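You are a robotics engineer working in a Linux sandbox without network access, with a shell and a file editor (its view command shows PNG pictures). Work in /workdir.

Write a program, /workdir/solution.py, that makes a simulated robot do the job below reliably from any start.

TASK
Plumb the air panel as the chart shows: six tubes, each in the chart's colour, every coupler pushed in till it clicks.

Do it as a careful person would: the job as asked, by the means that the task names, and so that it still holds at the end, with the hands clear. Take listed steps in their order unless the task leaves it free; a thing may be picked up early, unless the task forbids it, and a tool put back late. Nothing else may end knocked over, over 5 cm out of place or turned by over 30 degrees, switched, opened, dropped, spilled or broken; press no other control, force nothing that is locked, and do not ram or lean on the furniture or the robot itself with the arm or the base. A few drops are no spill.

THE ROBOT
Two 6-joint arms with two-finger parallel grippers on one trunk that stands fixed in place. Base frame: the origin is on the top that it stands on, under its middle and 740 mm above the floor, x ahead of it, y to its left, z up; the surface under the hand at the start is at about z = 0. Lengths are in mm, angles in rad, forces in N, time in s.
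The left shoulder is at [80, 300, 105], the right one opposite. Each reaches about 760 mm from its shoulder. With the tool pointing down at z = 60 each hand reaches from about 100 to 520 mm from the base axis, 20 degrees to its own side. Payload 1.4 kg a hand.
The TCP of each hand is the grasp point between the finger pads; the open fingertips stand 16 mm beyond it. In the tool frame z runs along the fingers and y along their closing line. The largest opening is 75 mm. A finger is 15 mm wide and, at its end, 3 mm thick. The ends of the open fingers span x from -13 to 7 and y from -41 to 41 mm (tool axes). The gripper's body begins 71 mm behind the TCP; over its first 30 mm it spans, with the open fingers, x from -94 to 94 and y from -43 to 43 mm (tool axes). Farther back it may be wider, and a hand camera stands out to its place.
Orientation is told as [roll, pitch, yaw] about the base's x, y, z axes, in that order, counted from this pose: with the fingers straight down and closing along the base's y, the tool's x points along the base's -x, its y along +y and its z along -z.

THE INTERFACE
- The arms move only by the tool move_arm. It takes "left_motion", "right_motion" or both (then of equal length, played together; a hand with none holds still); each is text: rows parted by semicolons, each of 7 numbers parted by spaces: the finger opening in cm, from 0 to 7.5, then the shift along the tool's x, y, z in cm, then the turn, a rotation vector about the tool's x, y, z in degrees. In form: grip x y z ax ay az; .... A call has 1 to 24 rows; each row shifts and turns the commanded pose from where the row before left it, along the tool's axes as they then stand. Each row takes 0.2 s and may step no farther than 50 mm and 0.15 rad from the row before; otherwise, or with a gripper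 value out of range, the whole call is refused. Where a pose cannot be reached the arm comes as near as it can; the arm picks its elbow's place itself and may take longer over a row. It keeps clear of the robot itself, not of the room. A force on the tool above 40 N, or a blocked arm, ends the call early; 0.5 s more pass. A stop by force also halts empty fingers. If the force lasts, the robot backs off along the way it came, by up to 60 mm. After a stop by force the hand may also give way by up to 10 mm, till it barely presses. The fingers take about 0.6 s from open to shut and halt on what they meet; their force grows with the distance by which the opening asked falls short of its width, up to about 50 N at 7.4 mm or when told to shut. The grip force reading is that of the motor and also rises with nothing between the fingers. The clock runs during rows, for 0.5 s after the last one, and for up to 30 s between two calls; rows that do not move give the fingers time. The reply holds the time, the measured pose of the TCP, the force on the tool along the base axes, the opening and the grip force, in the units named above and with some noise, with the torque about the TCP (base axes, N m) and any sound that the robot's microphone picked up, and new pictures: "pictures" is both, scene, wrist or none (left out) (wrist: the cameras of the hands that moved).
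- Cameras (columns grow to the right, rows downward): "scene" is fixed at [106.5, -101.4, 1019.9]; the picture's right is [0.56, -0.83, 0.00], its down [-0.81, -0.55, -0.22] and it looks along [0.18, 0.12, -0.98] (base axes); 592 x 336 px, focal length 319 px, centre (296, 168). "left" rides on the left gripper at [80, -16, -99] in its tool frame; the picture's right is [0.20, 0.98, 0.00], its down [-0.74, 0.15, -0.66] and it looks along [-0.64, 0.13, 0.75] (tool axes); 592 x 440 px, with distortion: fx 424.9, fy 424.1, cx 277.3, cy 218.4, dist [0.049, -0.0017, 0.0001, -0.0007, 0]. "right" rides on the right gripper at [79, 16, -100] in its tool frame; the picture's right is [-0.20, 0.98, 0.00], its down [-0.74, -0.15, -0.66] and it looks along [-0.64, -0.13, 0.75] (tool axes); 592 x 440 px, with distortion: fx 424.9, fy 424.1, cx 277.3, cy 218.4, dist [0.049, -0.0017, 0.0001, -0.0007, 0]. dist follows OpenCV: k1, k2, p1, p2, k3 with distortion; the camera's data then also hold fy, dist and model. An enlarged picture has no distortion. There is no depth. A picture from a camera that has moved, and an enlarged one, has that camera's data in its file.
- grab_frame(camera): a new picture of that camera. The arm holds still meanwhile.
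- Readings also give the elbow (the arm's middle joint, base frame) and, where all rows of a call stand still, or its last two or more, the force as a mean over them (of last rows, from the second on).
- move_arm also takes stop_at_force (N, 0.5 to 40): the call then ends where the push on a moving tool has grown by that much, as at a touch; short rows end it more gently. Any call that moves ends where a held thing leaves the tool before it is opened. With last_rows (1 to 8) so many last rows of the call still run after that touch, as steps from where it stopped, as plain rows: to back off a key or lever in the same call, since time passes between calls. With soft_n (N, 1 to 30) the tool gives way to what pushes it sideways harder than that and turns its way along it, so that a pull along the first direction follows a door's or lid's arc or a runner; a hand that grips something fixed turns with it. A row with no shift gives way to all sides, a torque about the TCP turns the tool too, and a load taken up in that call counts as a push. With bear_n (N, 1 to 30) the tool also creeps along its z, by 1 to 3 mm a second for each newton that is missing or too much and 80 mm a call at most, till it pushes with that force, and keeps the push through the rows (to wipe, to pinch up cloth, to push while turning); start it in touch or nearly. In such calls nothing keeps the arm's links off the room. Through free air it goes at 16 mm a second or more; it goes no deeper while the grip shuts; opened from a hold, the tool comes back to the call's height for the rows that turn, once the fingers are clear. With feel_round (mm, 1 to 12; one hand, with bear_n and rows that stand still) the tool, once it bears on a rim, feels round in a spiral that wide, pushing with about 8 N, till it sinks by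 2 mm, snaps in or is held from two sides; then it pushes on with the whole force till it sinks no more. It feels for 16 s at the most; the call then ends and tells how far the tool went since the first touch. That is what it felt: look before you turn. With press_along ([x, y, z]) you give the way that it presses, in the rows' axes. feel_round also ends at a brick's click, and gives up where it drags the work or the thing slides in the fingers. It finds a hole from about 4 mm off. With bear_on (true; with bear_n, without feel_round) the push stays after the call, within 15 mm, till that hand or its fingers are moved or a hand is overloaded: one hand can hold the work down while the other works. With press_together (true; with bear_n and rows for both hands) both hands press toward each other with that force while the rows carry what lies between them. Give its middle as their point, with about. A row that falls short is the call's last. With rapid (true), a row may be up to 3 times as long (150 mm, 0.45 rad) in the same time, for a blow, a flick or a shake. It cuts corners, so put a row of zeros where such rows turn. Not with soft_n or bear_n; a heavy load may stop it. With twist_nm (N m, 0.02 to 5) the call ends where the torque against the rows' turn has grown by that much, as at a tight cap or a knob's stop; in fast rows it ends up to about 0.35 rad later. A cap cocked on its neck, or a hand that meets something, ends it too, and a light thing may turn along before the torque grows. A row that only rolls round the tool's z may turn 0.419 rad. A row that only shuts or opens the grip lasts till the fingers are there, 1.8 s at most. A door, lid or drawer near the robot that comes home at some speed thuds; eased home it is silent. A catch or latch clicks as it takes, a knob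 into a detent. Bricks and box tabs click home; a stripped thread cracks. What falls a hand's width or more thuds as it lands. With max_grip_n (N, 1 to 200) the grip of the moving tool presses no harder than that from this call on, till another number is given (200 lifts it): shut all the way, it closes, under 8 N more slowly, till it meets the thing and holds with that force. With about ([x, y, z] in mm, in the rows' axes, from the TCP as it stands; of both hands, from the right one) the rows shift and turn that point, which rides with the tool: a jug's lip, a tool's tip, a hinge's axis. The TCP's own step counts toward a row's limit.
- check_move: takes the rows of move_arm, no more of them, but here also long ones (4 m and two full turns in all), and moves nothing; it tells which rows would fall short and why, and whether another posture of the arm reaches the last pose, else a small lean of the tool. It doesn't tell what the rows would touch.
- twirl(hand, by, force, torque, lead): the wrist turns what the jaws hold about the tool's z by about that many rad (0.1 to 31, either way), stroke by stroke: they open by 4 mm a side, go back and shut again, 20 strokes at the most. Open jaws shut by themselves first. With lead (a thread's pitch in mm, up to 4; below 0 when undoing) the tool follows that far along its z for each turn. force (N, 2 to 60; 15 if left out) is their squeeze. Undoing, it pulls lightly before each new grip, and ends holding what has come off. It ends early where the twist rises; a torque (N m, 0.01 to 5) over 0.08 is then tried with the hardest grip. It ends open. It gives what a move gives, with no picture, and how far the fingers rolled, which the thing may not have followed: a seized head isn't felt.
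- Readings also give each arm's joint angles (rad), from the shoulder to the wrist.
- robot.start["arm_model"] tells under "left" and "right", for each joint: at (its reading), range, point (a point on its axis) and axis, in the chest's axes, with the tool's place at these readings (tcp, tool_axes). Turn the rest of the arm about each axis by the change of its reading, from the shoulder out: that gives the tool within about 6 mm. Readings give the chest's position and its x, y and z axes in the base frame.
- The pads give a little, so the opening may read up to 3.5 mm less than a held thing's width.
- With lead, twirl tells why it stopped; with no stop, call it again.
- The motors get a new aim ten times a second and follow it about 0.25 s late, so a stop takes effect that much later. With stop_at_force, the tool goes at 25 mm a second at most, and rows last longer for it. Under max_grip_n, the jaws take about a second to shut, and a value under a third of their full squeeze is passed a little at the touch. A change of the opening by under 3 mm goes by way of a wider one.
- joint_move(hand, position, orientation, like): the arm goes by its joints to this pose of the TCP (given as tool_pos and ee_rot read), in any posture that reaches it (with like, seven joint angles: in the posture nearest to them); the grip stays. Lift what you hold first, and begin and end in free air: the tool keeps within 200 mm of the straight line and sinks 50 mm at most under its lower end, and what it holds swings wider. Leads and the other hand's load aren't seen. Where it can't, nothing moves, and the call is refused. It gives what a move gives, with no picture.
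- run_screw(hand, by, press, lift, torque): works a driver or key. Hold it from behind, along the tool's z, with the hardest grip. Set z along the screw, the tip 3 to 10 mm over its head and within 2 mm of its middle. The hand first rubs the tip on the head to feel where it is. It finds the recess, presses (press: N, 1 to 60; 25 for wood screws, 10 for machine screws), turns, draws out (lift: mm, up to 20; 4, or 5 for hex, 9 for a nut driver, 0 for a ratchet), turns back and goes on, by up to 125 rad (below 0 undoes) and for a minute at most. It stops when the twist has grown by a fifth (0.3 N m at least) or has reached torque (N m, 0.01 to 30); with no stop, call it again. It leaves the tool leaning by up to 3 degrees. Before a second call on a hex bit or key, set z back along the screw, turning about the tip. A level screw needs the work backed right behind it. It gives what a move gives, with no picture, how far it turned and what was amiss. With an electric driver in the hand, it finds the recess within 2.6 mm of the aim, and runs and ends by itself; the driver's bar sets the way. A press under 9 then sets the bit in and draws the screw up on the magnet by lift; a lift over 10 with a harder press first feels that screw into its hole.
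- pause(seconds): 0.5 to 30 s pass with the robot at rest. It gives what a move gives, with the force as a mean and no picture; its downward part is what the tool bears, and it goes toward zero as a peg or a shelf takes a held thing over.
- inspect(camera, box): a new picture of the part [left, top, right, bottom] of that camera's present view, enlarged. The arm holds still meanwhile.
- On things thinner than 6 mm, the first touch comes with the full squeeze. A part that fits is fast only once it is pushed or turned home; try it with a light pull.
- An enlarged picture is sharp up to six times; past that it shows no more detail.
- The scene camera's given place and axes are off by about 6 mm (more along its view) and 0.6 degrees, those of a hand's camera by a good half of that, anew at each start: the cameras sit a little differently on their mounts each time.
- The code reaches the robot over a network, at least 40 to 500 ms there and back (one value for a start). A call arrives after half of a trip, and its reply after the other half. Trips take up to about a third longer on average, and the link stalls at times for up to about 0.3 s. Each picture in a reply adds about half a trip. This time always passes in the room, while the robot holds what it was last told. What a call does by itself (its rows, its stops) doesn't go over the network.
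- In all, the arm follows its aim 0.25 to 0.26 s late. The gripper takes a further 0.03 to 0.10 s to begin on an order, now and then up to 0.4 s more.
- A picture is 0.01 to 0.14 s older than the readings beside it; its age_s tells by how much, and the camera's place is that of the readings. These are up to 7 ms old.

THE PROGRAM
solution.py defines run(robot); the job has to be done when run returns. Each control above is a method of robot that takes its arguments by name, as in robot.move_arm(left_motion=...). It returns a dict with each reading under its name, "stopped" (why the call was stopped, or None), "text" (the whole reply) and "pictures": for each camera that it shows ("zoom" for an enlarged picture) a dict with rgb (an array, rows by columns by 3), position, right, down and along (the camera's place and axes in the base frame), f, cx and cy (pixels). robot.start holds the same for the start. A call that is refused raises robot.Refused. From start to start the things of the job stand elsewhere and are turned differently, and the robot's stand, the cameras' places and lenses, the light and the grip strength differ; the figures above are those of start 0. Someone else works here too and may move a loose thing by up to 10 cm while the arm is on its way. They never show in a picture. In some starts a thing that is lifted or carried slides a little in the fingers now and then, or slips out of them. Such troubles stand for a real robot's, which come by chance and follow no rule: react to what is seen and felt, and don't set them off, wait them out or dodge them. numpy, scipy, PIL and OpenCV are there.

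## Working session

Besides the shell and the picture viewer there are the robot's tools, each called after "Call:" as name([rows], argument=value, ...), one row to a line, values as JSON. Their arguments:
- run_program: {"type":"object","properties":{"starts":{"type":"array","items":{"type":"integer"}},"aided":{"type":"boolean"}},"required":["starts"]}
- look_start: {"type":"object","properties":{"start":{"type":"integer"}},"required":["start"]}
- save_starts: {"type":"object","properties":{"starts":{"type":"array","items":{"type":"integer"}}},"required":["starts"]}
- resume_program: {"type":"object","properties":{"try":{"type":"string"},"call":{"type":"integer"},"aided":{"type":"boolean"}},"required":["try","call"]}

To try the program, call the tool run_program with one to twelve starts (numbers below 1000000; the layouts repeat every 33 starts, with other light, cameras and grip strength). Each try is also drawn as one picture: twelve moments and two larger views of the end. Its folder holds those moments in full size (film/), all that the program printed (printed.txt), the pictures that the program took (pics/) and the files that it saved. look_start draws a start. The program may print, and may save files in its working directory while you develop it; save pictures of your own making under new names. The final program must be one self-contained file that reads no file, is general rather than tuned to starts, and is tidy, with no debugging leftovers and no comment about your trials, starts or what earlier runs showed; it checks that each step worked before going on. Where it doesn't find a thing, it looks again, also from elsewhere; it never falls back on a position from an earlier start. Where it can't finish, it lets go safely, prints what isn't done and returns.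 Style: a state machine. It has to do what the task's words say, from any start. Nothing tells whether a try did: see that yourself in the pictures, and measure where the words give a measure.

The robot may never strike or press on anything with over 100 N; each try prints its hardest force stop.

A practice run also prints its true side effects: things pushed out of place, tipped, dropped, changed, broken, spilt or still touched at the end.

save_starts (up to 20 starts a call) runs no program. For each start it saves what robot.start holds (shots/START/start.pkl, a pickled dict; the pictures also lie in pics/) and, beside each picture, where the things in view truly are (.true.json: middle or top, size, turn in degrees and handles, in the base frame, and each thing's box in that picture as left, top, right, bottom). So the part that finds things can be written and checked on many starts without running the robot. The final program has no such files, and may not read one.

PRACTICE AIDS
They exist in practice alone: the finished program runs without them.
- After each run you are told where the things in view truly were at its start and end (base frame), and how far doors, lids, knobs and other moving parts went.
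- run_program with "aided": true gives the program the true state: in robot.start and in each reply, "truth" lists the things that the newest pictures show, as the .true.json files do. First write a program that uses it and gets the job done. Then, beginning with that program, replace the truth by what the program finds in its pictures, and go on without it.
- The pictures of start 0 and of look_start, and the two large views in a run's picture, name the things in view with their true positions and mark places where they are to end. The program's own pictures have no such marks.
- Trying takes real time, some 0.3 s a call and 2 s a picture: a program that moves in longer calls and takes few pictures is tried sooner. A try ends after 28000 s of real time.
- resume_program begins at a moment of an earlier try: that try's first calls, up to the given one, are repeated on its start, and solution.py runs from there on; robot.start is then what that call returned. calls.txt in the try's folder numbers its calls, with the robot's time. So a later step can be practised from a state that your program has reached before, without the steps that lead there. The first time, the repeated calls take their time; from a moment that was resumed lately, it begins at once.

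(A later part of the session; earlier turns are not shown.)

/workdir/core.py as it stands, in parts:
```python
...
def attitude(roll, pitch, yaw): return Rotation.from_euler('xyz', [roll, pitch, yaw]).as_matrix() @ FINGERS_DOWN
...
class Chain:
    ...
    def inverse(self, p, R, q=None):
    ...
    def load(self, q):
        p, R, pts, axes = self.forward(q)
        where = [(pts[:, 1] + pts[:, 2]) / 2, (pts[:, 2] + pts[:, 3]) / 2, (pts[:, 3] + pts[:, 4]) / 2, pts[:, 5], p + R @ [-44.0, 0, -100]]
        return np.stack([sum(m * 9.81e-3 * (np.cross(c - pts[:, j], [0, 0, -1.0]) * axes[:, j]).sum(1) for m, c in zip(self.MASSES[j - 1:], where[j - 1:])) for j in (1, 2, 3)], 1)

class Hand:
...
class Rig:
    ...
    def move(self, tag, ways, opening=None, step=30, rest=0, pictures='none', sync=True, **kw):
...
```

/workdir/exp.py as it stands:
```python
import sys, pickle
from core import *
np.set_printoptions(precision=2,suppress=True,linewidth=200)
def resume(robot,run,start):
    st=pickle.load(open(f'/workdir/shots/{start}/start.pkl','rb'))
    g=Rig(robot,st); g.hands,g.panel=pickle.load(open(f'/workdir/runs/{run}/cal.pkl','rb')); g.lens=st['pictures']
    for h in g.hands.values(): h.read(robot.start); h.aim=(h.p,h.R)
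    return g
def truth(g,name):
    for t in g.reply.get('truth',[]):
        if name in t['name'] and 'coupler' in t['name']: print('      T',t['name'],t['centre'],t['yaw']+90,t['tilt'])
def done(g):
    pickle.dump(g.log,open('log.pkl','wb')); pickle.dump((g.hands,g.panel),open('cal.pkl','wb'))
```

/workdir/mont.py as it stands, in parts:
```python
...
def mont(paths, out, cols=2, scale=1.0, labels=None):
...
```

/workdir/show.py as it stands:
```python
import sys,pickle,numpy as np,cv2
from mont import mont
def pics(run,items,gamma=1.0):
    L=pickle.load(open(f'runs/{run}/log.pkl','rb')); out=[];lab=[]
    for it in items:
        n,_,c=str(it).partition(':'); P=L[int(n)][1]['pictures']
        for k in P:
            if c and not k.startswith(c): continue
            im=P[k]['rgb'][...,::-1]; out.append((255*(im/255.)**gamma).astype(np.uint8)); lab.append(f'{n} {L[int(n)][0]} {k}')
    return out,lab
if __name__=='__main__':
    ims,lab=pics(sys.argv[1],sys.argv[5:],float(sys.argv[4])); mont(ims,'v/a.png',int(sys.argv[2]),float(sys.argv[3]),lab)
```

Call:
resume_program(try="011_start2", call=30, aided=true)

```text
start 2: the program ran to its end; ended at 206 s after 147 calls; force stops 0; side effects: ap blue1 tube b is still touched; picture: runs/012_start2/film.png
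truly, at the start (base frame, mm): black air tube middle [255.0, 311.0, 4.0]; black coupler middle [347.0, 370.0, 7.0], turned -74.0 degrees; black coupler middle [364.0, 309.0, 7.0], turned -74.0 degrees; blue air tube middle [271.0, 186.0, 4.0]; blue coupler middle [368.0, 237.0, 7.0], turned -79.0 degrees; blue coupler middle [380.0, 174.0, 7.0], turned -79.0 degrees; yellow air tube middle [273.0, 47.0, 4.0]; yellow coupler middle [381.0, 61.0, 7.0], turned -100.0 degrees; yellow coupler middle [371.0, -2.0, 7.0], turned -100.0 degrees; blue air tube middle [247.0, -77.0, 4.0]; blue coupler middle [354.0, -60.0, 7.0], turned -98.0 degrees; blue coupler middle [345.0, -124.0, 7.0], turned -98.0 degrees; yellow air tube middle [214.0, -217.0, 4.0]; yellow coupler middle [310.0, -166.0, 7.0], turned -79.0 degrees; yellow coupler middle [322.0, -229.0, 7.0], turned -79.0 degrees; black air tube middle [286.0, -393.0, 4.0]
truly, at the end (base frame, mm): black air tube middle [255.0, 311.0, 4.0]; black coupler middle [347.0, 370.0, 7.0], turned -74.0 degrees; black coupler middle [364.0, 309.0, 7.0], turned -74.0 degrees; blue air tube middle [299.0, 114.0, 16.0]; blue coupler middle [368.0, 236.0, 7.0], turned -42.0 degrees; blue coupler middle [409.0, 52.0, 40.0], turned -90.0 degrees; yellow air tube middle [273.0, 47.0, 4.0]; yellow coupler middle [381.0, 61.0, 7.0], turned -100.0 degrees; yellow coupler middle [371.0, -2.0, 7.0], turned -100.0 degrees; blue air tube middle [247.0, -77.0, 4.0]; blue coupler middle [354.0, -60.0, 7.0], turned -98.0 degrees; blue coupler middle [345.0, -124.0, 7.0], turned -98.0 degrees; yellow air tube middle [214.0, -217.0, 4.0]; yellow coupler middle [310.0, -166.0, 7.0], turned -79.0 degrees; yellow coupler middle [322.0, -229.0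, 7.0], turned -79.0 degrees; black air tube middle [286.0, -393.0, 4.0]
[-5.  0.] [-3.05 -4.31 -0.85] | [-1.13 -3.36  0.3 ] -2.78 [ 2.71 -0.22  0.46] -2.09 [ 5.6  -0.08  0.7 ] -3.06 [6.99 0.13 1.14] -5.55
[-4.  0.] [-2.79 -4.07 -0.1 ] | [-1.   -2.92  0.89] -2.51 [ 3.   -0.3   0.72] -3.2 [ 5.05 -0.29  0.86] -5.28 [ 7.24 -0.13  1.18] -5.11
[-3.  0.] [-2.9  -3.35  0.14] | [-0.62 -0.29  0.06] -0.92 [ 2.95 -0.06  0.88] -2.14 [ 5.77 -0.    0.69] -6.16 [7.14 0.24 1.56] -7.33
[-2.  0.] [-3.54 -1.16 -1.33] | [-0.4  -2.31 -0.7 ] -2.92 [ 3.7  -0.07  0.42] -3.45 [ 5.76 -0.09  0.69] -3.64 [ 6.96 -0.01  1.38] -4.73
[0. 0.] [-2.71  0.02 -0.05] | [-0.08  0.03 -0.12] -2.21 [3.19 0.31 0.59] -4.45 [5.89 0.42 0.9 ] -4.4 [7.56 0.57 1.54] -7.35
[2. 0.] [-2.94  2.29 -0.63] | [0.2  0.43 0.23] -2.5 [2.91 0.51 0.64] -1.97 [5.72 0.52 1.05] -3.16 [7.24 0.93 1.61] -6.15
[3. 0.] [-2.81  3.93 -2.11] | [-0.81  3.63 -0.37] -3.04 [0.43 3.72 0.56] -4.84 [5.36 0.62 0.96] -4.59 [7.31 0.81 1.57] -4.17
[4. 0.] [-3.24  4.27 -0.22] | [-0.95  3.72 -0.04] -3.18 [2.7  0.66 0.96] -0.52 [5.7  0.71 1.  ] -3.75 [7.27 0.81 1.68] -7.63
[5. 0.] [-5.08  5.38 -1.1 ] | [-1.43  4.59 -0.84] -0.75 [-0.32  5.22  0.6 ] -3.92 [0.44 5.26 0.58] -7.64 [1.49 5.41 1.28] -8.31
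[ 0. -5.] [-4.35 -0.17 -5.28] | [-1.37  0.94 -6.84] -2.5 [-0.46  1.27 -6.95] -3.7 [ 0.12  1.55 -7.03] -5.73 [ 1.12  1.42 -6.31] -8.88
[ 0. -4.] [-5.2  -0.63 -4.2 ] | [-1.3  -0.77 -4.69] -3.15 [ 0.01  0.26 -4.29] -5.56 [ 0.31  0.6  -3.68] -6.1 [ 1.27  0.63 -3.58] -8.03
[ 0. -3.] [-5.17 -0.14 -4.72] | [-1.36 -1.36 -2.98] -1.59 [ 0.65 -0.21 -1.9 ] -2.7 [ 1.5   0.34 -1.77] -5.44 [7.47 0.42 0.62] -8.23
[ 0. -2.] [-4.8  -0.05 -1.52] | [-0.68  0.55 -2.17] -1.78 [ 3.32  0.46 -0.28] -3.87 [ 5.59  0.06 -0.11] -3.48 [ 7.57  0.38 -0.02] -8.43
[0. 2.] [-4.98 -0.07  1.15] | [-0.66 -0.15  1.58] -0.73 [2.76 0.27 0.45] -1.21 [5.48 0.32 0.67] -3.34 [7.   0.01 0.95] -5.26
[0. 3.] [-5.65  0.06  2.75] | [-1.17  0.27  2.7 ] -1.75 [0.95 0.71 2.19] -3.79 [1.75 0.8  2.23] -5.02 [6.01 0.54 2.35] -4.58
[0. 4.] [-5.86 -0.22  4.68] | [-1.09 -0.32  3.07] -2.14 [1.69 0.07 1.7 ] -3.09 [3.59 0.18 2.5 ] -3.47 [6.86 0.4  2.27] -4.29
[0. 5.] [-5.29 -0.26  4.86] | [-1.23 -0.26  6.14] -2.5 [-0.28  0.31  5.71] -3.36 [0.5  0.45 5.86] -3.54 [1.14 0.61 6.36] -6.72
```

```bash
cd /workdir && cat mont.py && python3 -c "
import pickle,numpy as np,cv2
from mont import mont
ims=[];lab=[]
for s in (0,4,7,13,22,28,32,105,111):
    st=pickle.load(open(f'shots/{s}/start.pkl','rb')); ims.append(st['pictures']['left' if s%2 else 'right']['rgb'][...,::-1].copy()); lab.append(str(s))
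mont(ims,'v/a.png',3,1,lab)
"; ls shots/0 shots/0/pics; python3 -c "
import json,glob
f=sorted(glob.glob('/workdir/shots/0/pics/*.true.json'))
print(f); print(json.dumps(json.load(open(f[0])))[:1500])"
```

```text
import sys, cv2, numpy as np
def mont(paths, out, cols=2, scale=1.0, labels=None):
    ims=[cv2.imread(p) if isinstance(p,str) else p for p in paths]
    ims=[cv2.resize(i,None,fx=scale,fy=scale,interpolation=cv2.INTER_CUBIC if scale>1 else cv2.INTER_AREA) if scale!=1 else i for i in ims]
    h=max(i.shape[0] for i in ims); w=max(i.shape[1] for i in ims)
    rows=(len(ims)+cols-1)//cols
    M=np.zeros((rows*h,cols*w,3),np.uint8)
    for k,i in enumerate(ims):
        r,c=divmod(k,cols)
        M[r*h:r*h+i.shape[0],c*w:c*w+i.shape[1]]=i
        l=labels[k] if labels else (paths[k].split('/')[-1] if isinstance(paths[k],str) else str(k))
        cv2.putText(M,str(l),(c*w+4,r*h+14),cv2.FONT_HERSHEY_SIMPLEX,0.45,(0,0,255),1,cv2.LINE_AA)
    cv2.imwrite(out,M)
if __name__=='__main__':
    mont(sys.argv[4:], sys.argv[1], int(sys.argv[2]), float(sys.argv[3]))
shots/0:
pics
start.pkl

shots/0/pics:
000_left.json
000_left.png
000_left.true.json
000_right.json
000_right.png
000_right.true.json
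000_scene.json
000_scene.png
000_scene.true.json
['/workdir/shots/0/pics/000_left.true.json', '/workdir/shots/0/pics/000_right.true.json', '/workdir/shots/0/pics/000_scene.true.json']
{"time_s": 0.0, "things": [{"name": "black air tube", "centre": [247.0, 371.0, 4.0], "corners": [[180.0, 369.0, 3.0], [318.0, 315.0, 7.0], [337.0, 376.0, 7.0], [195.0, 412.0, 3.0]], "top_z": 7.0}, {"name": "black coupler", "centre": [356.0, 369.0, 7.0], "size": [14.0, 14.0, 44.0], "yaw": -108.0, "tilt": 90, "foot_top_z": [0.0, 14.0], "box": [394, -17, 441, 20]}, {"name": "black coupler", "centre": [337.0, 308.0, 7.0], "size": [14.0, 14.0, 44.0], "yaw": -108.0, "tilt": 90, "foot_top_z": [0.0, 14.0]}, {"name": "blue air tube", "centre": [179.0, 155.0, 6.0], "corners": [[117.0, 179.0, 3.0], [119.0, 128.0, 5.0], [261.0, 122.0, 9.0], [265.0, 186.0, 7.0]], "top_z": 9.0}, {"name": "blue coupler", "centre": [285.0, 186.0, 7.0], "size": [14.0, 14.0, 44.0], "yaw": -90.0, "tilt": 90, "foot_top_z": [0.0, 14.0]}, {"name": "blue coupler", "centre": [281.0, 122.0, 8.0], "size": [14.0, 14.0, 44.0], "yaw": -90.0, "tilt": 87, "foot_top_z": [-1.0, 16.0]}, {"name": "yellow air tube", "centre": [272.0, 102.0, 4.0], "corners": [[207.0, 90.0, 3.0], [351.0, 57.0, 7.0], [361.0, 120.0, 7.0], [214.0, 135.0, 3.0]], "top_z": 7.0}, {"name": "yellow coupler", "centre": [380.0, 117.0, 7.0], "size": [14.0, 14.0, 44.0], "yaw": -100.0, "tilt": 90, "foot_top_z": [0.0, 14.0]}, {"name": "yellow coupler", "centre": [370.0, 54.0, 7.0], "size": [14.0, 14.0, 44.0], "yaw": -99.0, "tilt": 90, "foot_top_z": [0.0, 14.0]}, {"name": "blue air tube", "centre": [226.0, -80.0, 4.0], "corners": [[162.0, -62.0, 3.0], [165.0, -1
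```

View /workdir/v/a.png

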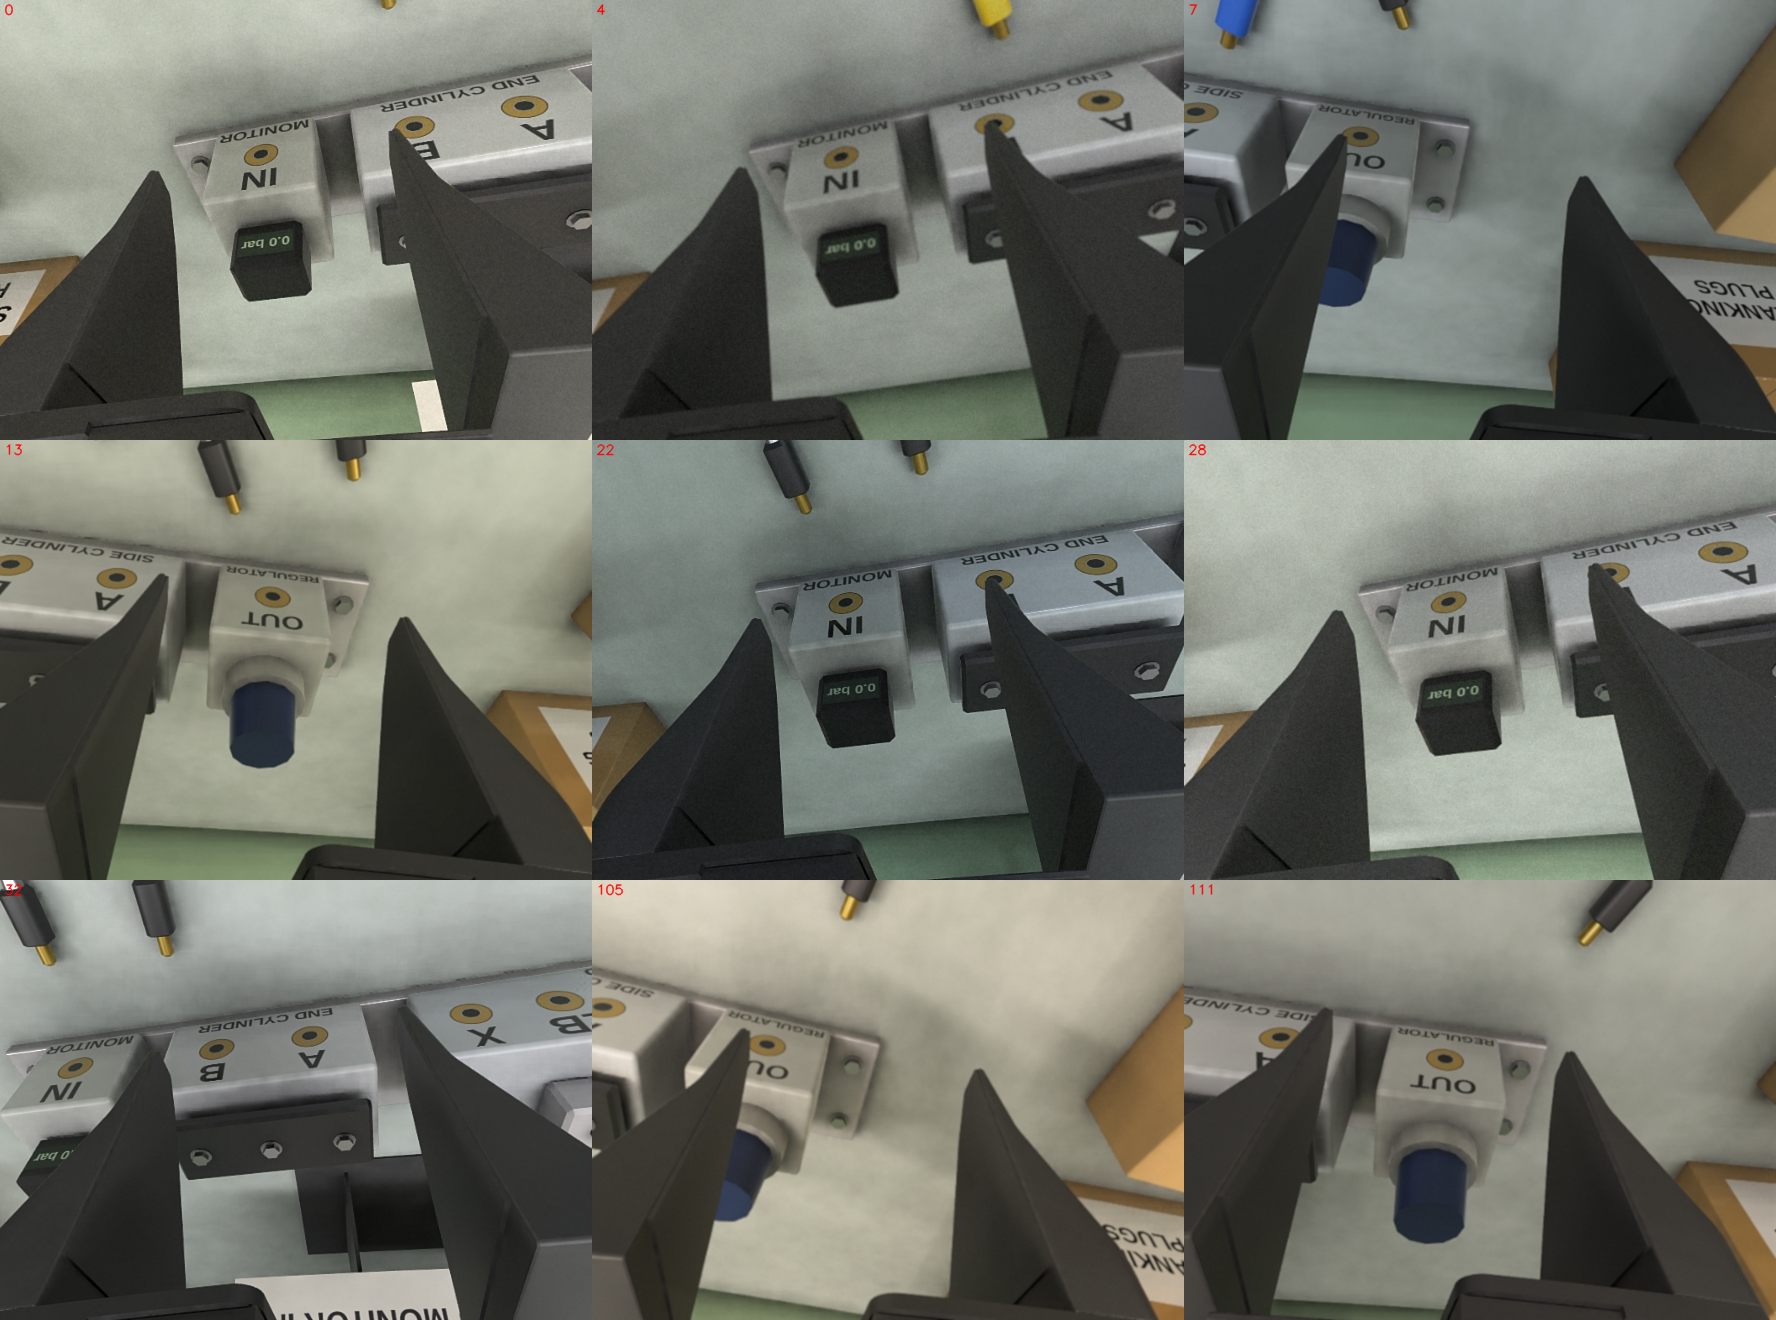

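```bash
cd /workdir && python3 -c "
import pickle,numpy as np,json,glob
np.set_printoptions(precision=2,suppress=True,linewidth=200)
L=pickle.load(open('runs/006_start13/log.pkl','rb'))
for i,e in enumerate(L):
    r=e[1] if isinstance(e,tuple) else e
    print(i,r['left_tool_pos'],r['left_ee_rot'],r['left_finger_gap'],list(r['pictures']))
for s in range(33):
    T={}
    for f in glob.glob(f'shots/{s}/pics/*.true.json'):
        for t in json.load(open(f))['things']:
            if 'coupler' in t['name']: T[tuple(t['centre'])]=t
    print(s,' '.join('%s%d,%d/%d'%(t['name'][2],t['centre'][0],t['centre'][1],t['yaw']+90) for t in sorted(T.values(),key=lambda t:-t['centre'][1])))
"
```

```text
0 [397.5, 298.0, 131.7] [-0.002, 0.002, 0.002] 74.9 ['scene', 'right', 'left']
1 [339.0, 279.9, 130.7] [-0.004, -0.3, 0.003] 74.9 ['right', 'left']
2 [339.7, 280.0, 130.8] [-0.005, -0.3, 0.003] 40.0 ['right', 'left']
3 [339.7, 280.0, 130.9] [-0.005, -0.3, 0.003] 14.0 ['right', 'left']
4 [339.7, 280.1, 130.9] [-0.005, -0.3, 0.005] 0.0 ['right', 'left']
5 [320.7, 217.2, 68.6] [-0.049, -0.274, -0.064] 14.0 ['right', 'left']
6 [295.9, 281.7, 82.2] [-0.11, -0.45, -0.079] 14.0 ['right', 'left']
7 [390.4, 331.1, 105.6] [-0.103, -0.513, 0.372] 14.0 ['right', 'left']
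8 [253.6, 345.9, 100.5] [0.031, -0.607, 0.293] 14.0 ['right', 'left']
9 [262.5, 348.5, 118.3] [-0.087, -0.321, 0.244] 14.0 ['right', 'left']
10 [282.9, 259.9, 116.6] [0.099, -0.349, -0.18] 14.0 ['right', 'left']
11 [383.2, 211.6, 111.2] [0.052, -0.609, 0.333] 14.0 ['right', 'left']
12 [374.3, 120.9, 133.7] [-0.037, -0.562, -0.136] 14.0 ['right', 'left']
13 [258.0, 87.1, 90.2] [0.045, -0.358, -0.068] 14.0 ['right', 'left']
14 [396.8, 39.2, 77.8] [-0.064, -0.586, 0.208] 14.0 ['right', 'left']
15 [335.9, 66.9, 123.7] [-0.024, -0.494, -0.091] 14.0 ['right', 'left']
16 [394.8, 104.0, 131.3] [0.038, -0.335, 0.323] 14.0 ['right', 'left']
17 [321.4, 166.3, 82.6] [0.009, -0.337, -0.276] 14.0 ['right', 'left']
18 [269.7, 221.2, 78.1] [-0.037, -0.309, 0.375] 14.0 ['right', 'left']
19 [271.3, 317.9, 125.2] [0.044, -0.487, -0.092] 14.0 ['right', 'left']
20 [359.6, 333.4, 76.2] [-0.143, -0.283, -0.157] 14.0 ['right', 'left']
21 [298.8, 355.7, 56.4] [-0.042, -0.454, -0.024] 14.0 ['right', 'left']
22 [377.3, 327.5, 113.0] [0.086, -0.518, -0.193] 14.0 ['right', 'left']
23 [247.1, 240.7, 120.3] [-0.101, -0.407, 0.36] 14.0 ['right', 'left']
24 [244.4, 167.7, 73.1] [-0.011, -0.421, 0.365] 14.0 ['right', 'left']
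25 [260.5, 106.9, 63.5] [-0.071, -0.4, -0.185] 14.0 ['right', 'left']
26 [307.9, 73.3, 69.9] [-0.143, -0.477, -0.335] 14.0 ['right', 'left']
27 [372.5, 22.6, 63.2] [0.07, -0.26, -0.136] 14.0 ['right', 'left']
28 [389.1, 69.0, 66.3] [-0.007, -0.578, -0.315] 14.0 ['right', 'left']
29 [347.7, 123.3, 70.8] [-0.136, -0.616, 0.361] 14.0 ['right', 'left']
30 [284.8, 187.8, 109.5] [-0.025, -0.433, 0.068] 14.0 ['right', 'left']
31 [337.7, 247.6, 92.9] [0.049, -0.27, 0.072] 14.0 ['right', 'left']
32 [301.7, 292.9, 114.9] [-0.126, -0.604, -0.346] 14.0 ['right', 'left']
33 [356.9, 322.8, 130.2] [-0.099, -0.312, 0.098] 14.0 ['right', 'left']
34 [274.0, 348.9, 81.8] [0.0, -0.279, -0.153] 14.0 ['right', 'left']
35 [374.7, 268.1, 134.1] [0.133, -0.321, 0.131] 14.0 ['right', 'left']
36 [271.9, 221.4, 105.0] [-0.11, -0.456, 0.368] 14.0 ['right', 'left']
37 [272.1, 151.4, 92.8] [-0.075, -0.4, -0.311] 14.0 ['right', 'left']
38 [369.1, 86.4, 80.1] [0.133, -0.511, 0.363] 14.0 ['right', 'left']
39 [303.8, 43.7, 149.4] [0.036, -0.557, -0.363] 14.0 ['right', 'left']
40 [348.8, 43.8, 94.7] [-0.052, -0.361, 0.005] 14.0 ['right', 'left']
0 a356,369/-18 a337,308/-18 u285,186/0 u281,122/0 l380,117/-10 l370,54/-9 u328,-41/4 u333,-104/4 l368,-184/7 l376,-248/7
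1 a289,316/8 a299,253/8 u368,214/-1 u367,150/-1 l317,90/19 l338,30/19 u358,-18/25 u385,-76/25 l346,-123/-17 l339,-190/-17
2 a347,370/16 a364,309/16 u368,237/11 u380,174/11 l381,61/-10 l371,-2/-10 u354,-60/-8 u345,-124/-8 l310,-166/11 l322,-229/11
3 a408,329/-5 a403,265/-5 u374,162/-20 u352,102/-20 l346,44/-13 l332,-19/-13 u380,-59/5 u386,-122/5 l330,-234/-7 l323,-298/-7
4 a379,335/13 a395,273/14 u345,220/-2 u338,157/-5 l304,67/28 u394,67/4 l334,11/28 u399,3/4 l379,-172/17 l397,-233/17
5 a371,377/12 a384,315/12 u286,132/-7 l387,115/8 u276,68/-6 l396,51/8 u396,-65/-5 u391,-128/-5 l278,-148/37 l317,-199/37
6 a362,280/-12 a349,218/-12 u294,157/3 u298,93/3 l312,36/24 l338,-23/24 u356,-80/7 l286,-114/12 u362,-144/6 l290,-178/10
7 a331,306/24 a379,258/26 u404,185/-24 u372,127/-18 l374,-58/0 u376,-90/1 l384,-121/-2 u373,-154/1 l368,-234/-19 l347,-295/-19
8 a362,279/-9 a351,216/-9 u353,169/2 u355,105/2 l369,25/-15 l353,-37/-15 u350,-78/5 u355,-141/5 l367,-229/-22 a371,-346/20
9 a346,356/-9 a336,292/-9 u329,247/12 u343,185/12 l360,110/-4 l355,46/-4 u404,11/-5 l277,-14/1 u398,-53/-5 l281,-78/1
10 a345,371/-15 a329,309/-15 u363,237/-15 u346,175/-15 l335,97/-6 l328,33/-6 u370,-5/2 u372,-69/2 l272,-146/14 l288,-208/14
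11 a336,336/32 a373,284/33 u348,227/-19 u328,162/-15 l342,124/-2 l340,60/-2 u369,-16/-18 u341,-69/-20 l392,-122/-17 l372,-183/-19
12 a369,369/-26 a341,311/-26 u352,223/1 u353,159/1 l338,94/-22 l314,35/-22 u356,-18/-24 u330,-77/-24 l388,-122/-15 l371,-183/-15
13 a371,326/22 a397,268/24 u371,215/-24 u344,158/-23 l366,95/16 l384,33/16 u355,-66/5 u360,-130/5 l379,-176/12 l392,-239/12
14 a352,344/-25 a326,285/-25 u292,186/6 l402,133/3 u299,123/6 l406,69/3 u366,-36/-1 u365,-100/-1 l311,-173/31 l344,-228/31
15 a288,397/-26 a259,340/-26 u349,308/9 u359,245/9 l375,189/-7 l366,126/-7 u402,56/-21 u379,-4/-21 l347,-78/-30 l315,-134/-30
16 a353,333/19 a374,272/19 u273,181/17 u292,120/17 l366,103/-8 l358,40/-8 u340,-57/15 u356,-119/15 l341,-189/0 l341,-253/0
17 a346,316/33 a381,263/31 u313,195/10 u337,144/13 l405,91/-5 l399,28/-5 u387,-71/0 l322,-89/4 u387,-135/0 l326,-153/3
18 a258,331/31 a290,275/32 u346,218/-21 u322,159/-21 l370,85/19 l391,25/19 u373,-38/18 u392,-99/18 l310,-143/13 l324,-205/13
19 a316,343/30 a346,287/29 u356,238/1 u356,175/1 l331,77/-5 u409,18/-2 l326,13/-4 u406,-46/-2 l380,-140/-3 l377,-204/-3
20 a356,256/-29 a325,200/-29 u390,134/-6 u383,70/-6 l366,28/9 l375,-35/9 u337,-88/-8 u328,-151/-8 l339,-215/10 l351,-278/10
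21 a293,336/-4 a289,272/-4 u266,182/18 u285,121/18 l300,61/30 l321,-6/24 u385,-60/-18 u358,-120/-15 l344,-178/27 l373,-235/27
22 a342,309/-13 a327,246/-13 u274,182/26 u332,128/27 l345,51/-22 l305,11/-17 u369,-46/4 l258,-84/-14 u373,-110/4 l245,-146/-14
23 a367,331/1 a369,267/1 u287,185/-26 u259,128/-26 l328,57/-10 l317,-6/-10 u352,-61/19 u374,-121/19 l338,-158/-13 l309,-224/-18
24 a375,319/11 a387,256/11 u355,218/13 u371,157/11 l371,102/-31 l334,48/-28 u364,-44/15 u381,-106/15 l305,-167/32 l338,-222/32
25 a381,326/6 a387,263/6 u346,181/-6 u339,118/-6 l377,40/-2 l375,-24/-2 u363,-89/26 u391,-147/26 l353,-233/-26 l326,-291/-26
26 a376,403/8 a385,340/8 u333,250/-19 u312,189/-19 l316,135/16 l327,77/17 u344,31/-12 u331,-30/-13 l398,-128/0 l398,-192/0
27 a351,436/-27 a322,379/-27 u378,282/8 u387,218/8 l346,163/17 l349,105/17 u356,63/-5 u359,0/-6 l302,-76/14 l318,-138/14
28 a305,314/-5 a300,250/-5 u396,199/-31 u363,144/-31 l389,61/-19 l369,0/-19 u378,-64/7 u385,-127/7 l273,-150/19 l288,-210/21
29 a277,267/28 u398,230/-29 u366,174/-27 a297,172/12 l377,109/-29 l345,54/-29 u374,-24/-7 u366,-87/-7 l326,-182/-2 l324,-246/-2
30 u396,208/-15 a285,202/12 u379,146/-15 a299,138/13 l378,64/5 l383,1/5 u355,-111/9 u365,-174/9 l370,-235/8 l379,-299/8
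31 a278,331/25 a304,273/25 u405,183/-10 u394,120/-10 l310,94/33 l344,40/33 u342,-36/24 u367,-95/23 l332,-178/-20 l306,-236/-21
32 a332,215/-2 a330,151/-2 u323,85/1 u324,21/1 l367,-32/12 l380,-95/12 u319,-116/21 u342,-175/21 l280,-244/38 l309,-306/35
```

```bash
cd /workdir && cat > t0.py <<'E'
from exp import *
st=pickle.load(open('shots/2/start.pkl','rb')); h=Hand(st,'left'); print(h.chain.range, h.chain.point, h.chain.axis,h.chain.tcp)
for y in (60,210,360):
  for x in (200,240,280,320):
    out=[]
    for z in (110,140,170):
      for pitch in (-.2,0,.2,.4):
        q,m=h.chain.inverse(np.array([x,y,z]),attitude(0,pitch,0)); out.append(m)
    print(y,x,np.array(out))
E
python3 t0.py
```

```text
[[-2.58  3.02]
 [-1.54  2.06]
 [ 0.03  3.05]
 [-1.54  1.54]
 [ 0.03  3.11]
 [-2.06  2.06]] [[ 59.9 299.9  64.1]
 [ 79.9 299.8 105. ]
 [191.3 299.3 344.4]
 [442.1 298.2 371.5]
 [481.5 298.1 297.5]
 [441.9 298.1 262.2]] [[ 0.  0. -1.]
 [ 0.  1.  0.]
 [ 0.  1.  0.]
 [ 0.  1.  0.]
 [ 1. -0. -0.]
 [ 0.  0.  1.]] [397.7 297.6 131.3]
60 200 [ 0.37  0.27  0.17  0.05  0.25  0.15  0.05 -0.07  0.13  0.03 -0.07 -0.19]
60 240 [ 0.38  0.26  0.12 -0.02  0.26  0.14  0.   -0.14  0.14  0.01 -0.12 -0.27]
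60 280 [ 0.38  0.22  0.06 -0.11  0.26  0.1  -0.06 -0.24  0.14 -0.02 -0.2  -0.38]
60 320 [ 0.36  0.17 -0.03 -0.25  0.24  0.05 -0.16 -0.4   0.12 -0.09 -0.32 -1.  ]
210 200 [ 0.34  0.24  0.14  0.04  0.23  0.13  0.02 -0.08  0.11  0.01 -0.09 -0.2 ]
210 240 [ 0.4   0.27  0.14  0.01  0.28  0.15  0.02 -0.1   0.17  0.04 -0.1  -0.22]
210 280 [ 0.44  0.28  0.12 -0.04  0.32  0.16  0.   -0.15  0.2   0.04 -0.12 -0.27]
210 320 [ 0.45  0.26  0.08 -0.11  0.33  0.14 -0.04 -0.23  0.21  0.02 -0.17 -0.36]
360 200 [ 0.33  0.23  0.13  0.03  0.21  0.11  0.01 -0.09  0.1  -0.   -0.11 -0.21]
360 240 [ 0.4   0.27  0.14  0.01  0.28  0.15  0.02 -0.11  0.16  0.03 -0.1  -0.23]
360 280 [ 0.44  0.28  0.12 -0.03  0.32  0.16  0.   -0.15  0.2   0.04 -0.12 -0.27]
360 320 [ 0.46  0.27  0.08 -0.1   0.34  0.15 -0.04 -0.22  0.22  0.03 -0.16 -0.35]
```

```bash
cd /workdir && cat > solution.py <<'E'
import sys; sys.path.insert(0,'/workdir')
from exp import *
def run(robot):
    g=Rig(robot); g.verbose=False
    try:
        for x, y, z, pitch, yaw in ((330,300,130,-.35,-.3),(380,260,85,-.5,.25),(300,150,110,-.5,-.3),(370,130,85,-.45,.3),(230,130,140,0,-.35),(220,200,140,0,0),(225,345,140,0,0),(280,300,100,-.3,.4)):
            r=g.move('survey',{s:[([x,y*k,z],attitude(0,pitch,yaw*k))] for s,k in (('left',1),('right',-1))},opening=75,pictures='wrist')
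            if r['stopped']: print(r['stopped'])
    finally: done(g)
E
```

```text
(no output)
```

Call:
run_program(starts=[0,4,7,22,29,32], aided=true)

```text
start 0: the program ran to its end; ended at 14 s after 8 calls; force stops 0; side effects: none; picture: runs/013_start0/film.png
truly, at the start (base frame, mm): black air tube middle [247.0, 371.0, 4.0]; black coupler middle [356.0, 369.0, 7.0], turned -108.0 degrees; black coupler middle [337.0, 308.0, 7.0], turned -108.0 degrees; blue air tube middle [179.0, 155.0, 6.0]; blue coupler middle [285.0, 186.0, 7.0], turned -90.0 degrees; blue coupler middle [281.0, 122.0, 8.0], turned -90.0 degrees; yellow air tube middle [272.0, 102.0, 4.0]; yellow coupler middle [380.0, 117.0, 7.0], turned -100.0 degrees; yellow coupler middle [370.0, 54.0, 7.0], turned -99.0 degrees; blue air tube middle [226.0, -80.0, 4.0]; blue coupler middle [328.0, -41.0, 7.0], turned -86.0 degrees; blue coupler middle [333.0, -104.0, 7.0], turned -86.0 degrees; yellow air tube middle [271.0, -228.0, 7.0]; yellow coupler middle [368.0, -184.0, 7.0], turned -83.0 degrees; yellow coupler middle [376.0, -248.0, 7.0], turned -83.0 degrees; black air tube middle [201.0, -239.0, 4.0]
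truly, at the end (base frame, mm): black air tube middle [247.0, 371.0, 4.0]; black coupler middle [356.0, 369.0, 7.0], turned -108.0 degrees; black coupler middle [337.0, 308.0, 7.0], turned -108.0 degrees; blue air tube middle [179.0, 155.0, 6.0]; blue coupler middle [285.0, 186.0, 7.0], turned -90.0 degrees; blue coupler middle [281.0, 122.0, 8.0], turned -90.0 degrees; yellow air tube middle [272.0, 102.0, 4.0]; yellow coupler middle [380.0, 117.0, 7.0], turned -100.0 degrees; yellow coupler middle [370.0, 54.0, 7.0], turned -99.0 degrees; blue air tube middle [226.0, -80.0, 4.0]; blue coupler middle [328.0, -41.0, 7.0], turned -86.0 degrees; blue coupler middle [333.0, -104.0, 7.0], turned -86.0 degrees; yellow air tube middle [271.0, -228.0, 7.0]; yellow coupler middle [368.0, -184.0, 7.0], turned -83.0 degrees; yellow coupler middle [376.0, -248.0, 7.0], turned -83.0 degrees; black air tube middle [201.0, -239.0, 4.0]

start 4: the program ran to its end; ended at 21 s after 8 calls; force stops 0; side effects: none; picture: runs/013_start4/film.png
truly, at the start (base frame, mm): black air tube middle [285.0, 282.0, 4.0]; black coupler middle [379.0, 335.0, 7.0], turned -77.0 degrees; black coupler middle [395.0, 273.0, 7.0], turned -76.0 degrees; blue air tube middle [237.0, 194.0, 4.0]; blue coupler middle [345.0, 220.0, 7.0], turned -92.0 degrees; blue coupler middle [338.0, 157.0, 7.0], turned -95.0 degrees; yellow air tube middle [227.0, -11.0, 4.0]; yellow coupler middle [304.0, 67.0, 7.0], turned -62.0 degrees; yellow coupler middle [334.0, 11.0, 7.0], turned -62.0 degrees; blue air tube middle [295.0, 23.0, 11.0]; blue coupler middle [394.0, 67.0, 7.0], turned -86.0 degrees; blue coupler middle [399.0, 3.0, 7.0], turned -86.0 degrees; yellow air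 tube middle [288.0, -232.0, 4.0]; yellow coupler middle [379.0, -172.0, 7.0], turned -73.0 degrees; yellow coupler middle [397.0, -233.0, 7.0], turned -73.0 degrees; black air tube middle [213.0, -304.0, 4.0]
truly, at the end (base frame, mm): black air tube middle [285.0, 282.0, 4.0]; black coupler middle [379.0, 335.0, 7.0], turned -77.0 degrees; black coupler middle [395.0, 273.0, 7.0], turned -76.0 degrees; blue air tube middle [237.0, 194.0, 4.0]; blue coupler middle [345.0, 220.0, 7.0], turned -92.0 degrees; blue coupler middle [338.0, 157.0, 7.0], turned -95.0 degrees; yellow air tube middle [227.0, -11.0, 4.0]; yellow coupler middle [304.0, 67.0, 7.0], turned -62.0 degrees; yellow coupler middle [334.0, 11.0, 7.0], turned -62.0 degrees; blue air tube middle [295.0, 23.0, 11.0]; blue coupler middle [394.0, 67.0, 7.0], turned -86.0 degrees; blue coupler middle [399.0, 3.0, 7.0], turned -86.0 degrees; yellow air tube middle [288.0, -232.0, 4.0]; yellow coupler middle [379.0, -172.0, 7.0], turned -73.0 degrees; yellow coupler middle [397.0, -233.0, 7.0], turned -73.0 degrees; black air tube middle [213.0, -304.0, 4.0]

start 7: the program ran to its end; ended at 14 s after 8 calls; force stops 0; side effects: none; picture: runs/013_start7/film.png
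truly, at the start (base frame, mm): black air tube middle [264.0, 231.0, 7.0]; black coupler middle [331.0, 306.0, 7.0], turned -66.0 degrees; black coupler middle [379.0, 258.0, 8.0], turned -64.0 degrees; blue air tube middle [292.0, 197.0, 4.0]; blue coupler middle [404.0, 185.0, 7.0], turned -114.0 degrees; blue coupler middle [372.0, 127.0, 7.0], turned -108.0 degrees; yellow air tube middle [275.0, -91.0, 6.0]; yellow coupler middle [374.0, -58.0, 7.0], turned -90.0 degrees; yellow coupler middle [384.0, -121.0, 7.0], turned -92.0 degrees; blue air tube middle [270.0, -125.0, 4.0]; blue coupler middle [376.0, -90.0, 7.0], turned -89.0 degrees; blue coupler middle [373.0, -154.0, 7.0], turned -89.0 degrees; yellow air tube middle [259.0, -230.0, 4.0]; yellow coupler middle [368.0, -234.0, 7.0], turned -109.0 degrees; yellow coupler middle [347.0, -295.0, 7.0], turned -109.0 degrees; black air tube middle [256.0, -347.0, 4.0]
truly, at the end (base frame, mm): black air tube middle [264.0, 231.0, 7.0]; black coupler middle [331.0, 306.0, 7.0], turned -66.0 degrees; black coupler middle [379.0, 258.0, 8.0], turned -64.0 degrees; blue air tube middle [292.0, 197.0, 4.0]; blue coupler middle [404.0, 185.0, 7.0], turned -114.0 degrees; blue coupler middle [372.0, 127.0, 7.0], turned -108.0 degrees; yellow air tube middle [275.0, -91.0, 6.0]; yellow coupler middle [374.0, -58.0, 7.0], turned -90.0 degrees; blue air tube middle [270.0, -125.0, 4.0]; blue coupler middle [376.0, -90.0, 7.0], turned -89.0 degrees; blue coupler middle [373.0, -154.0, 7.0], turned -89.0 degrees; yellow air tube middle [259.0, -230.0, 4.0]; yellow coupler middle [368.0, -234.0, 7.0], turned -109.0 degrees; yellow coupler middle [347.0, -295.0, 7.0], turned -109.0 degrees; black air tube middle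 [256.0, -347.0, 4.0]; black coupler middle [365.0, -341.0, 7.0], turned -104.0 degrees

start 22: the program ran to its end; ended at 16 s after 8 calls; force stops 0; side effects: none; picture: runs/013_start22/film.png
truly, at the start (base frame, mm): black air tube middle [233.0, 302.0, 4.0]; black coupler middle [342.0, 309.0, 7.0], turned -103.0 degrees; black coupler middle [327.0, 246.0, 7.0], turned -103.0 degrees; blue air tube middle [214.0, 102.0, 6.0]; blue coupler middle [274.0, 182.0, 7.0], turned -64.0 degrees; blue coupler middle [332.0, 128.0, 7.0], turned -63.0 degrees; yellow air tube middle [231.0, 74.0, 6.0]; yellow coupler middle [345.0, 51.0, 7.0], turned -112.0 degrees; yellow coupler middle [305.0, 11.0, 7.0], turned -107.0 degrees; blue air tube middle [267.0, -85.0, 4.0]; blue coupler middle [369.0, -46.0, 7.0], turned -86.0 degrees; blue coupler middle [373.0, -110.0, 7.0], turned -86.0 degrees; yellow air tube middle [150.0, -91.0, 5.0]; yellow coupler middle [258.0, -84.0, 8.0], turned -104.0 degrees; yellow coupler middle [245.0, -146.0, 7.0], turned -104.0 degrees; black air tube middle [276.0, -321.0, 4.0]
truly, at the end (base frame, mm): black air tube middle [233.0, 302.0, 4.0]; black coupler middle [342.0, 309.0, 7.0], turned -103.0 degrees; black coupler middle [327.0, 246.0, 7.0], turned -103.0 degrees; blue air tube middle [214.0, 102.0, 6.0]; blue coupler middle [274.0, 182.0, 7.0], turned -64.0 degrees; blue coupler middle [332.0, 128.0, 7.0], turned -63.0 degrees; yellow air tube middle [231.0, 74.0, 6.0]; yellow coupler middle [345.0, 51.0, 7.0], turned -112.0 degrees; yellow coupler middle [305.0, 11.0, 7.0], turned -107.0 degrees; blue air tube middle [267.0, -85.0, 4.0]; blue coupler middle [369.0, -46.0, 7.0], turned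 -86.0 degrees; blue coupler middle [373.0, -110.0, 7.0], turned -86.0 degrees; yellow air tube middle [150.0, -91.0, 5.0]; yellow coupler middle [258.0, -84.0, 8.0], turned -104.0 degrees; yellow coupler middle [245.0, -146.0, 7.0], turned -104.0 degrees; black air tube middle [276.0, -321.0, 4.0]

start 29: the program ran to its end; ended at 16 s after 8 calls; force stops 0; side effects: none; picture: runs/013_start29/film.png
truly, at the start (base frame, mm): black air tube middle [188.0, 189.0, 5.0]; black coupler middle [277.0, 267.0, 8.0], turned -62.0 degrees; black coupler middle [297.0, 172.0, 7.0], turned -78.0 degrees; blue air tube middle [291.0, 252.0, 4.0]; blue coupler middle [398.0, 230.0, 7.0], turned -119.0 degrees; blue coupler middle [366.0, 174.0, 7.0], turned -117.0 degrees; yellow air tube middle [262.0, 112.0, 4.0]; yellow coupler middle [377.0, 109.0, 7.0], turned -119.0 degrees; yellow coupler middle [345.0, 54.0, 7.0], turned -119.0 degrees; blue air tube middle [266.0, -42.0, 4.0]; blue coupler middle [374.0, -24.0, 7.0], turned -97.0 degrees; blue coupler middle [366.0, -87.0, 7.0], turned -97.0 degrees; yellow air tube middle [221.0, -210.0, 4.0]; yellow coupler middle [326.0, -182.0, 7.0], turned -92.0 degrees; yellow coupler middle [324.0, -246.0, 7.0], turned -92.0 degrees; black air tube middle [282.0, -398.0, 4.0]
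truly, at the end (base frame, mm): black air tube middle [188.0, 189.0, 5.0]; black coupler middle [277.0, 267.0, 8.0], turned -62.0 degrees; black coupler middle [297.0, 172.0, 7.0], turned -78.0 degrees; blue air tube middle [291.0, 252.0, 4.0]; blue coupler middle [398.0, 230.0, 7.0], turned -119.0 degrees; blue coupler middle [366.0, 174.0, 7.0], turned -117.0 degrees; yellow air tube middle [262.0, 112.0, 4.0]; yellow coupler middle [377.0, 109.0, 7.0], turned -119.0 degrees; yellow coupler middle [345.0, 54.0, 7.0], turned -119.0 degrees; blue air tube middle [266.0, -42.0, 4.0]; blue coupler middle [374.0, -24.0, 7.0], turned -97.0 degrees; blue coupler middle [366.0, -87.0, 7.0], turned -97.0 degrees; yellow air tube middle [221.0, -210.0, 4.0]; yellow coupler middle [326.0, -182.0, 7.0], turned -92.0 degrees; yellow coupler middle [324.0, -246.0, 7.0], turned -92.0 degrees; black air tube middle [282.0, -398.0, 4.0]

start 32: the program ran to its end; ended at 16 s after 8 calls; force stops 0; side effects: none; picture: runs/013_start32/film.png
truly, at the start (base frame, mm): black air tube middle [227.0, 186.0, 4.0]; black coupler middle [332.0, 215.0, 7.0], turned -92.0 degrees; black coupler middle [330.0, 151.0, 7.0], turned -92.0 degrees; blue air tube middle [219.0, 50.0, 4.0]; blue coupler middle [323.0, 85.0, 7.0], turned -89.0 degrees; blue coupler middle [324.0, 21.0, 7.0], turned -89.0 degrees; yellow air tube middle [270.0, -79.0, 4.0]; yellow coupler middle [367.0, -32.0, 7.0], turned -78.0 degrees; yellow coupler middle [380.0, -95.0, 7.0], turned -78.0 degrees; blue air tube middle [233.0, -183.0, 4.0]; blue coupler middle [319.0, -116.0, 7.0], turned -69.0 degrees; blue coupler middle [342.0, -175.0, 7.0], turned -69.0 degrees; yellow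 air tube middle [208.0, -333.0, 6.0]; yellow coupler middle [280.0, -244.0, 7.0], turned -52.0 degrees; yellow coupler middle [309.0, -306.0, 7.0], turned -55.0 degrees; black air tube middle [276.0, -381.0, 4.0]
truly, at the end (base frame, mm): black air tube middle [227.0, 186.0, 4.0]; black coupler middle [332.0, 215.0, 7.0], turned -92.0 degrees; black coupler middle [330.0, 151.0, 7.0], turned -92.0 degrees; blue air tube middle [219.0, 50.0, 4.0]; blue coupler middle [323.0, 85.0, 7.0], turned -89.0 degrees; blue coupler middle [324.0, 21.0, 7.0], turned -89.0 degrees; yellow air tube middle [270.0, -79.0, 4.0]; yellow coupler middle [367.0, -32.0, 7.0], turned -78.0 degrees; yellow coupler middle [380.0, -95.0, 7.0], turned -78.0 degrees; blue air tube middle [233.0, -183.0, 4.0]; blue coupler middle [319.0, -116.0, 7.0], turned -69.0 degrees; blue coupler middle [342.0, -175.0, 7.0], turned -69.0 degrees; yellow air tube middle [208.0, -333.0, 6.0]; yellow coupler middle [280.0, -244.0, 7.0], turned -52.0 degrees; yellow coupler middle [309.0, -306.0, 7.0], turned -55.0 degrees; black air tube middle [276.0, -381.0, 4.0]
```

```bash
cd /workdir && cat runs/013_start*/printed.txt | head; python3 show.py 013_start4 4 0.8 1 1 2 3 4 5 6 7 8
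```

```text
(no output)
```

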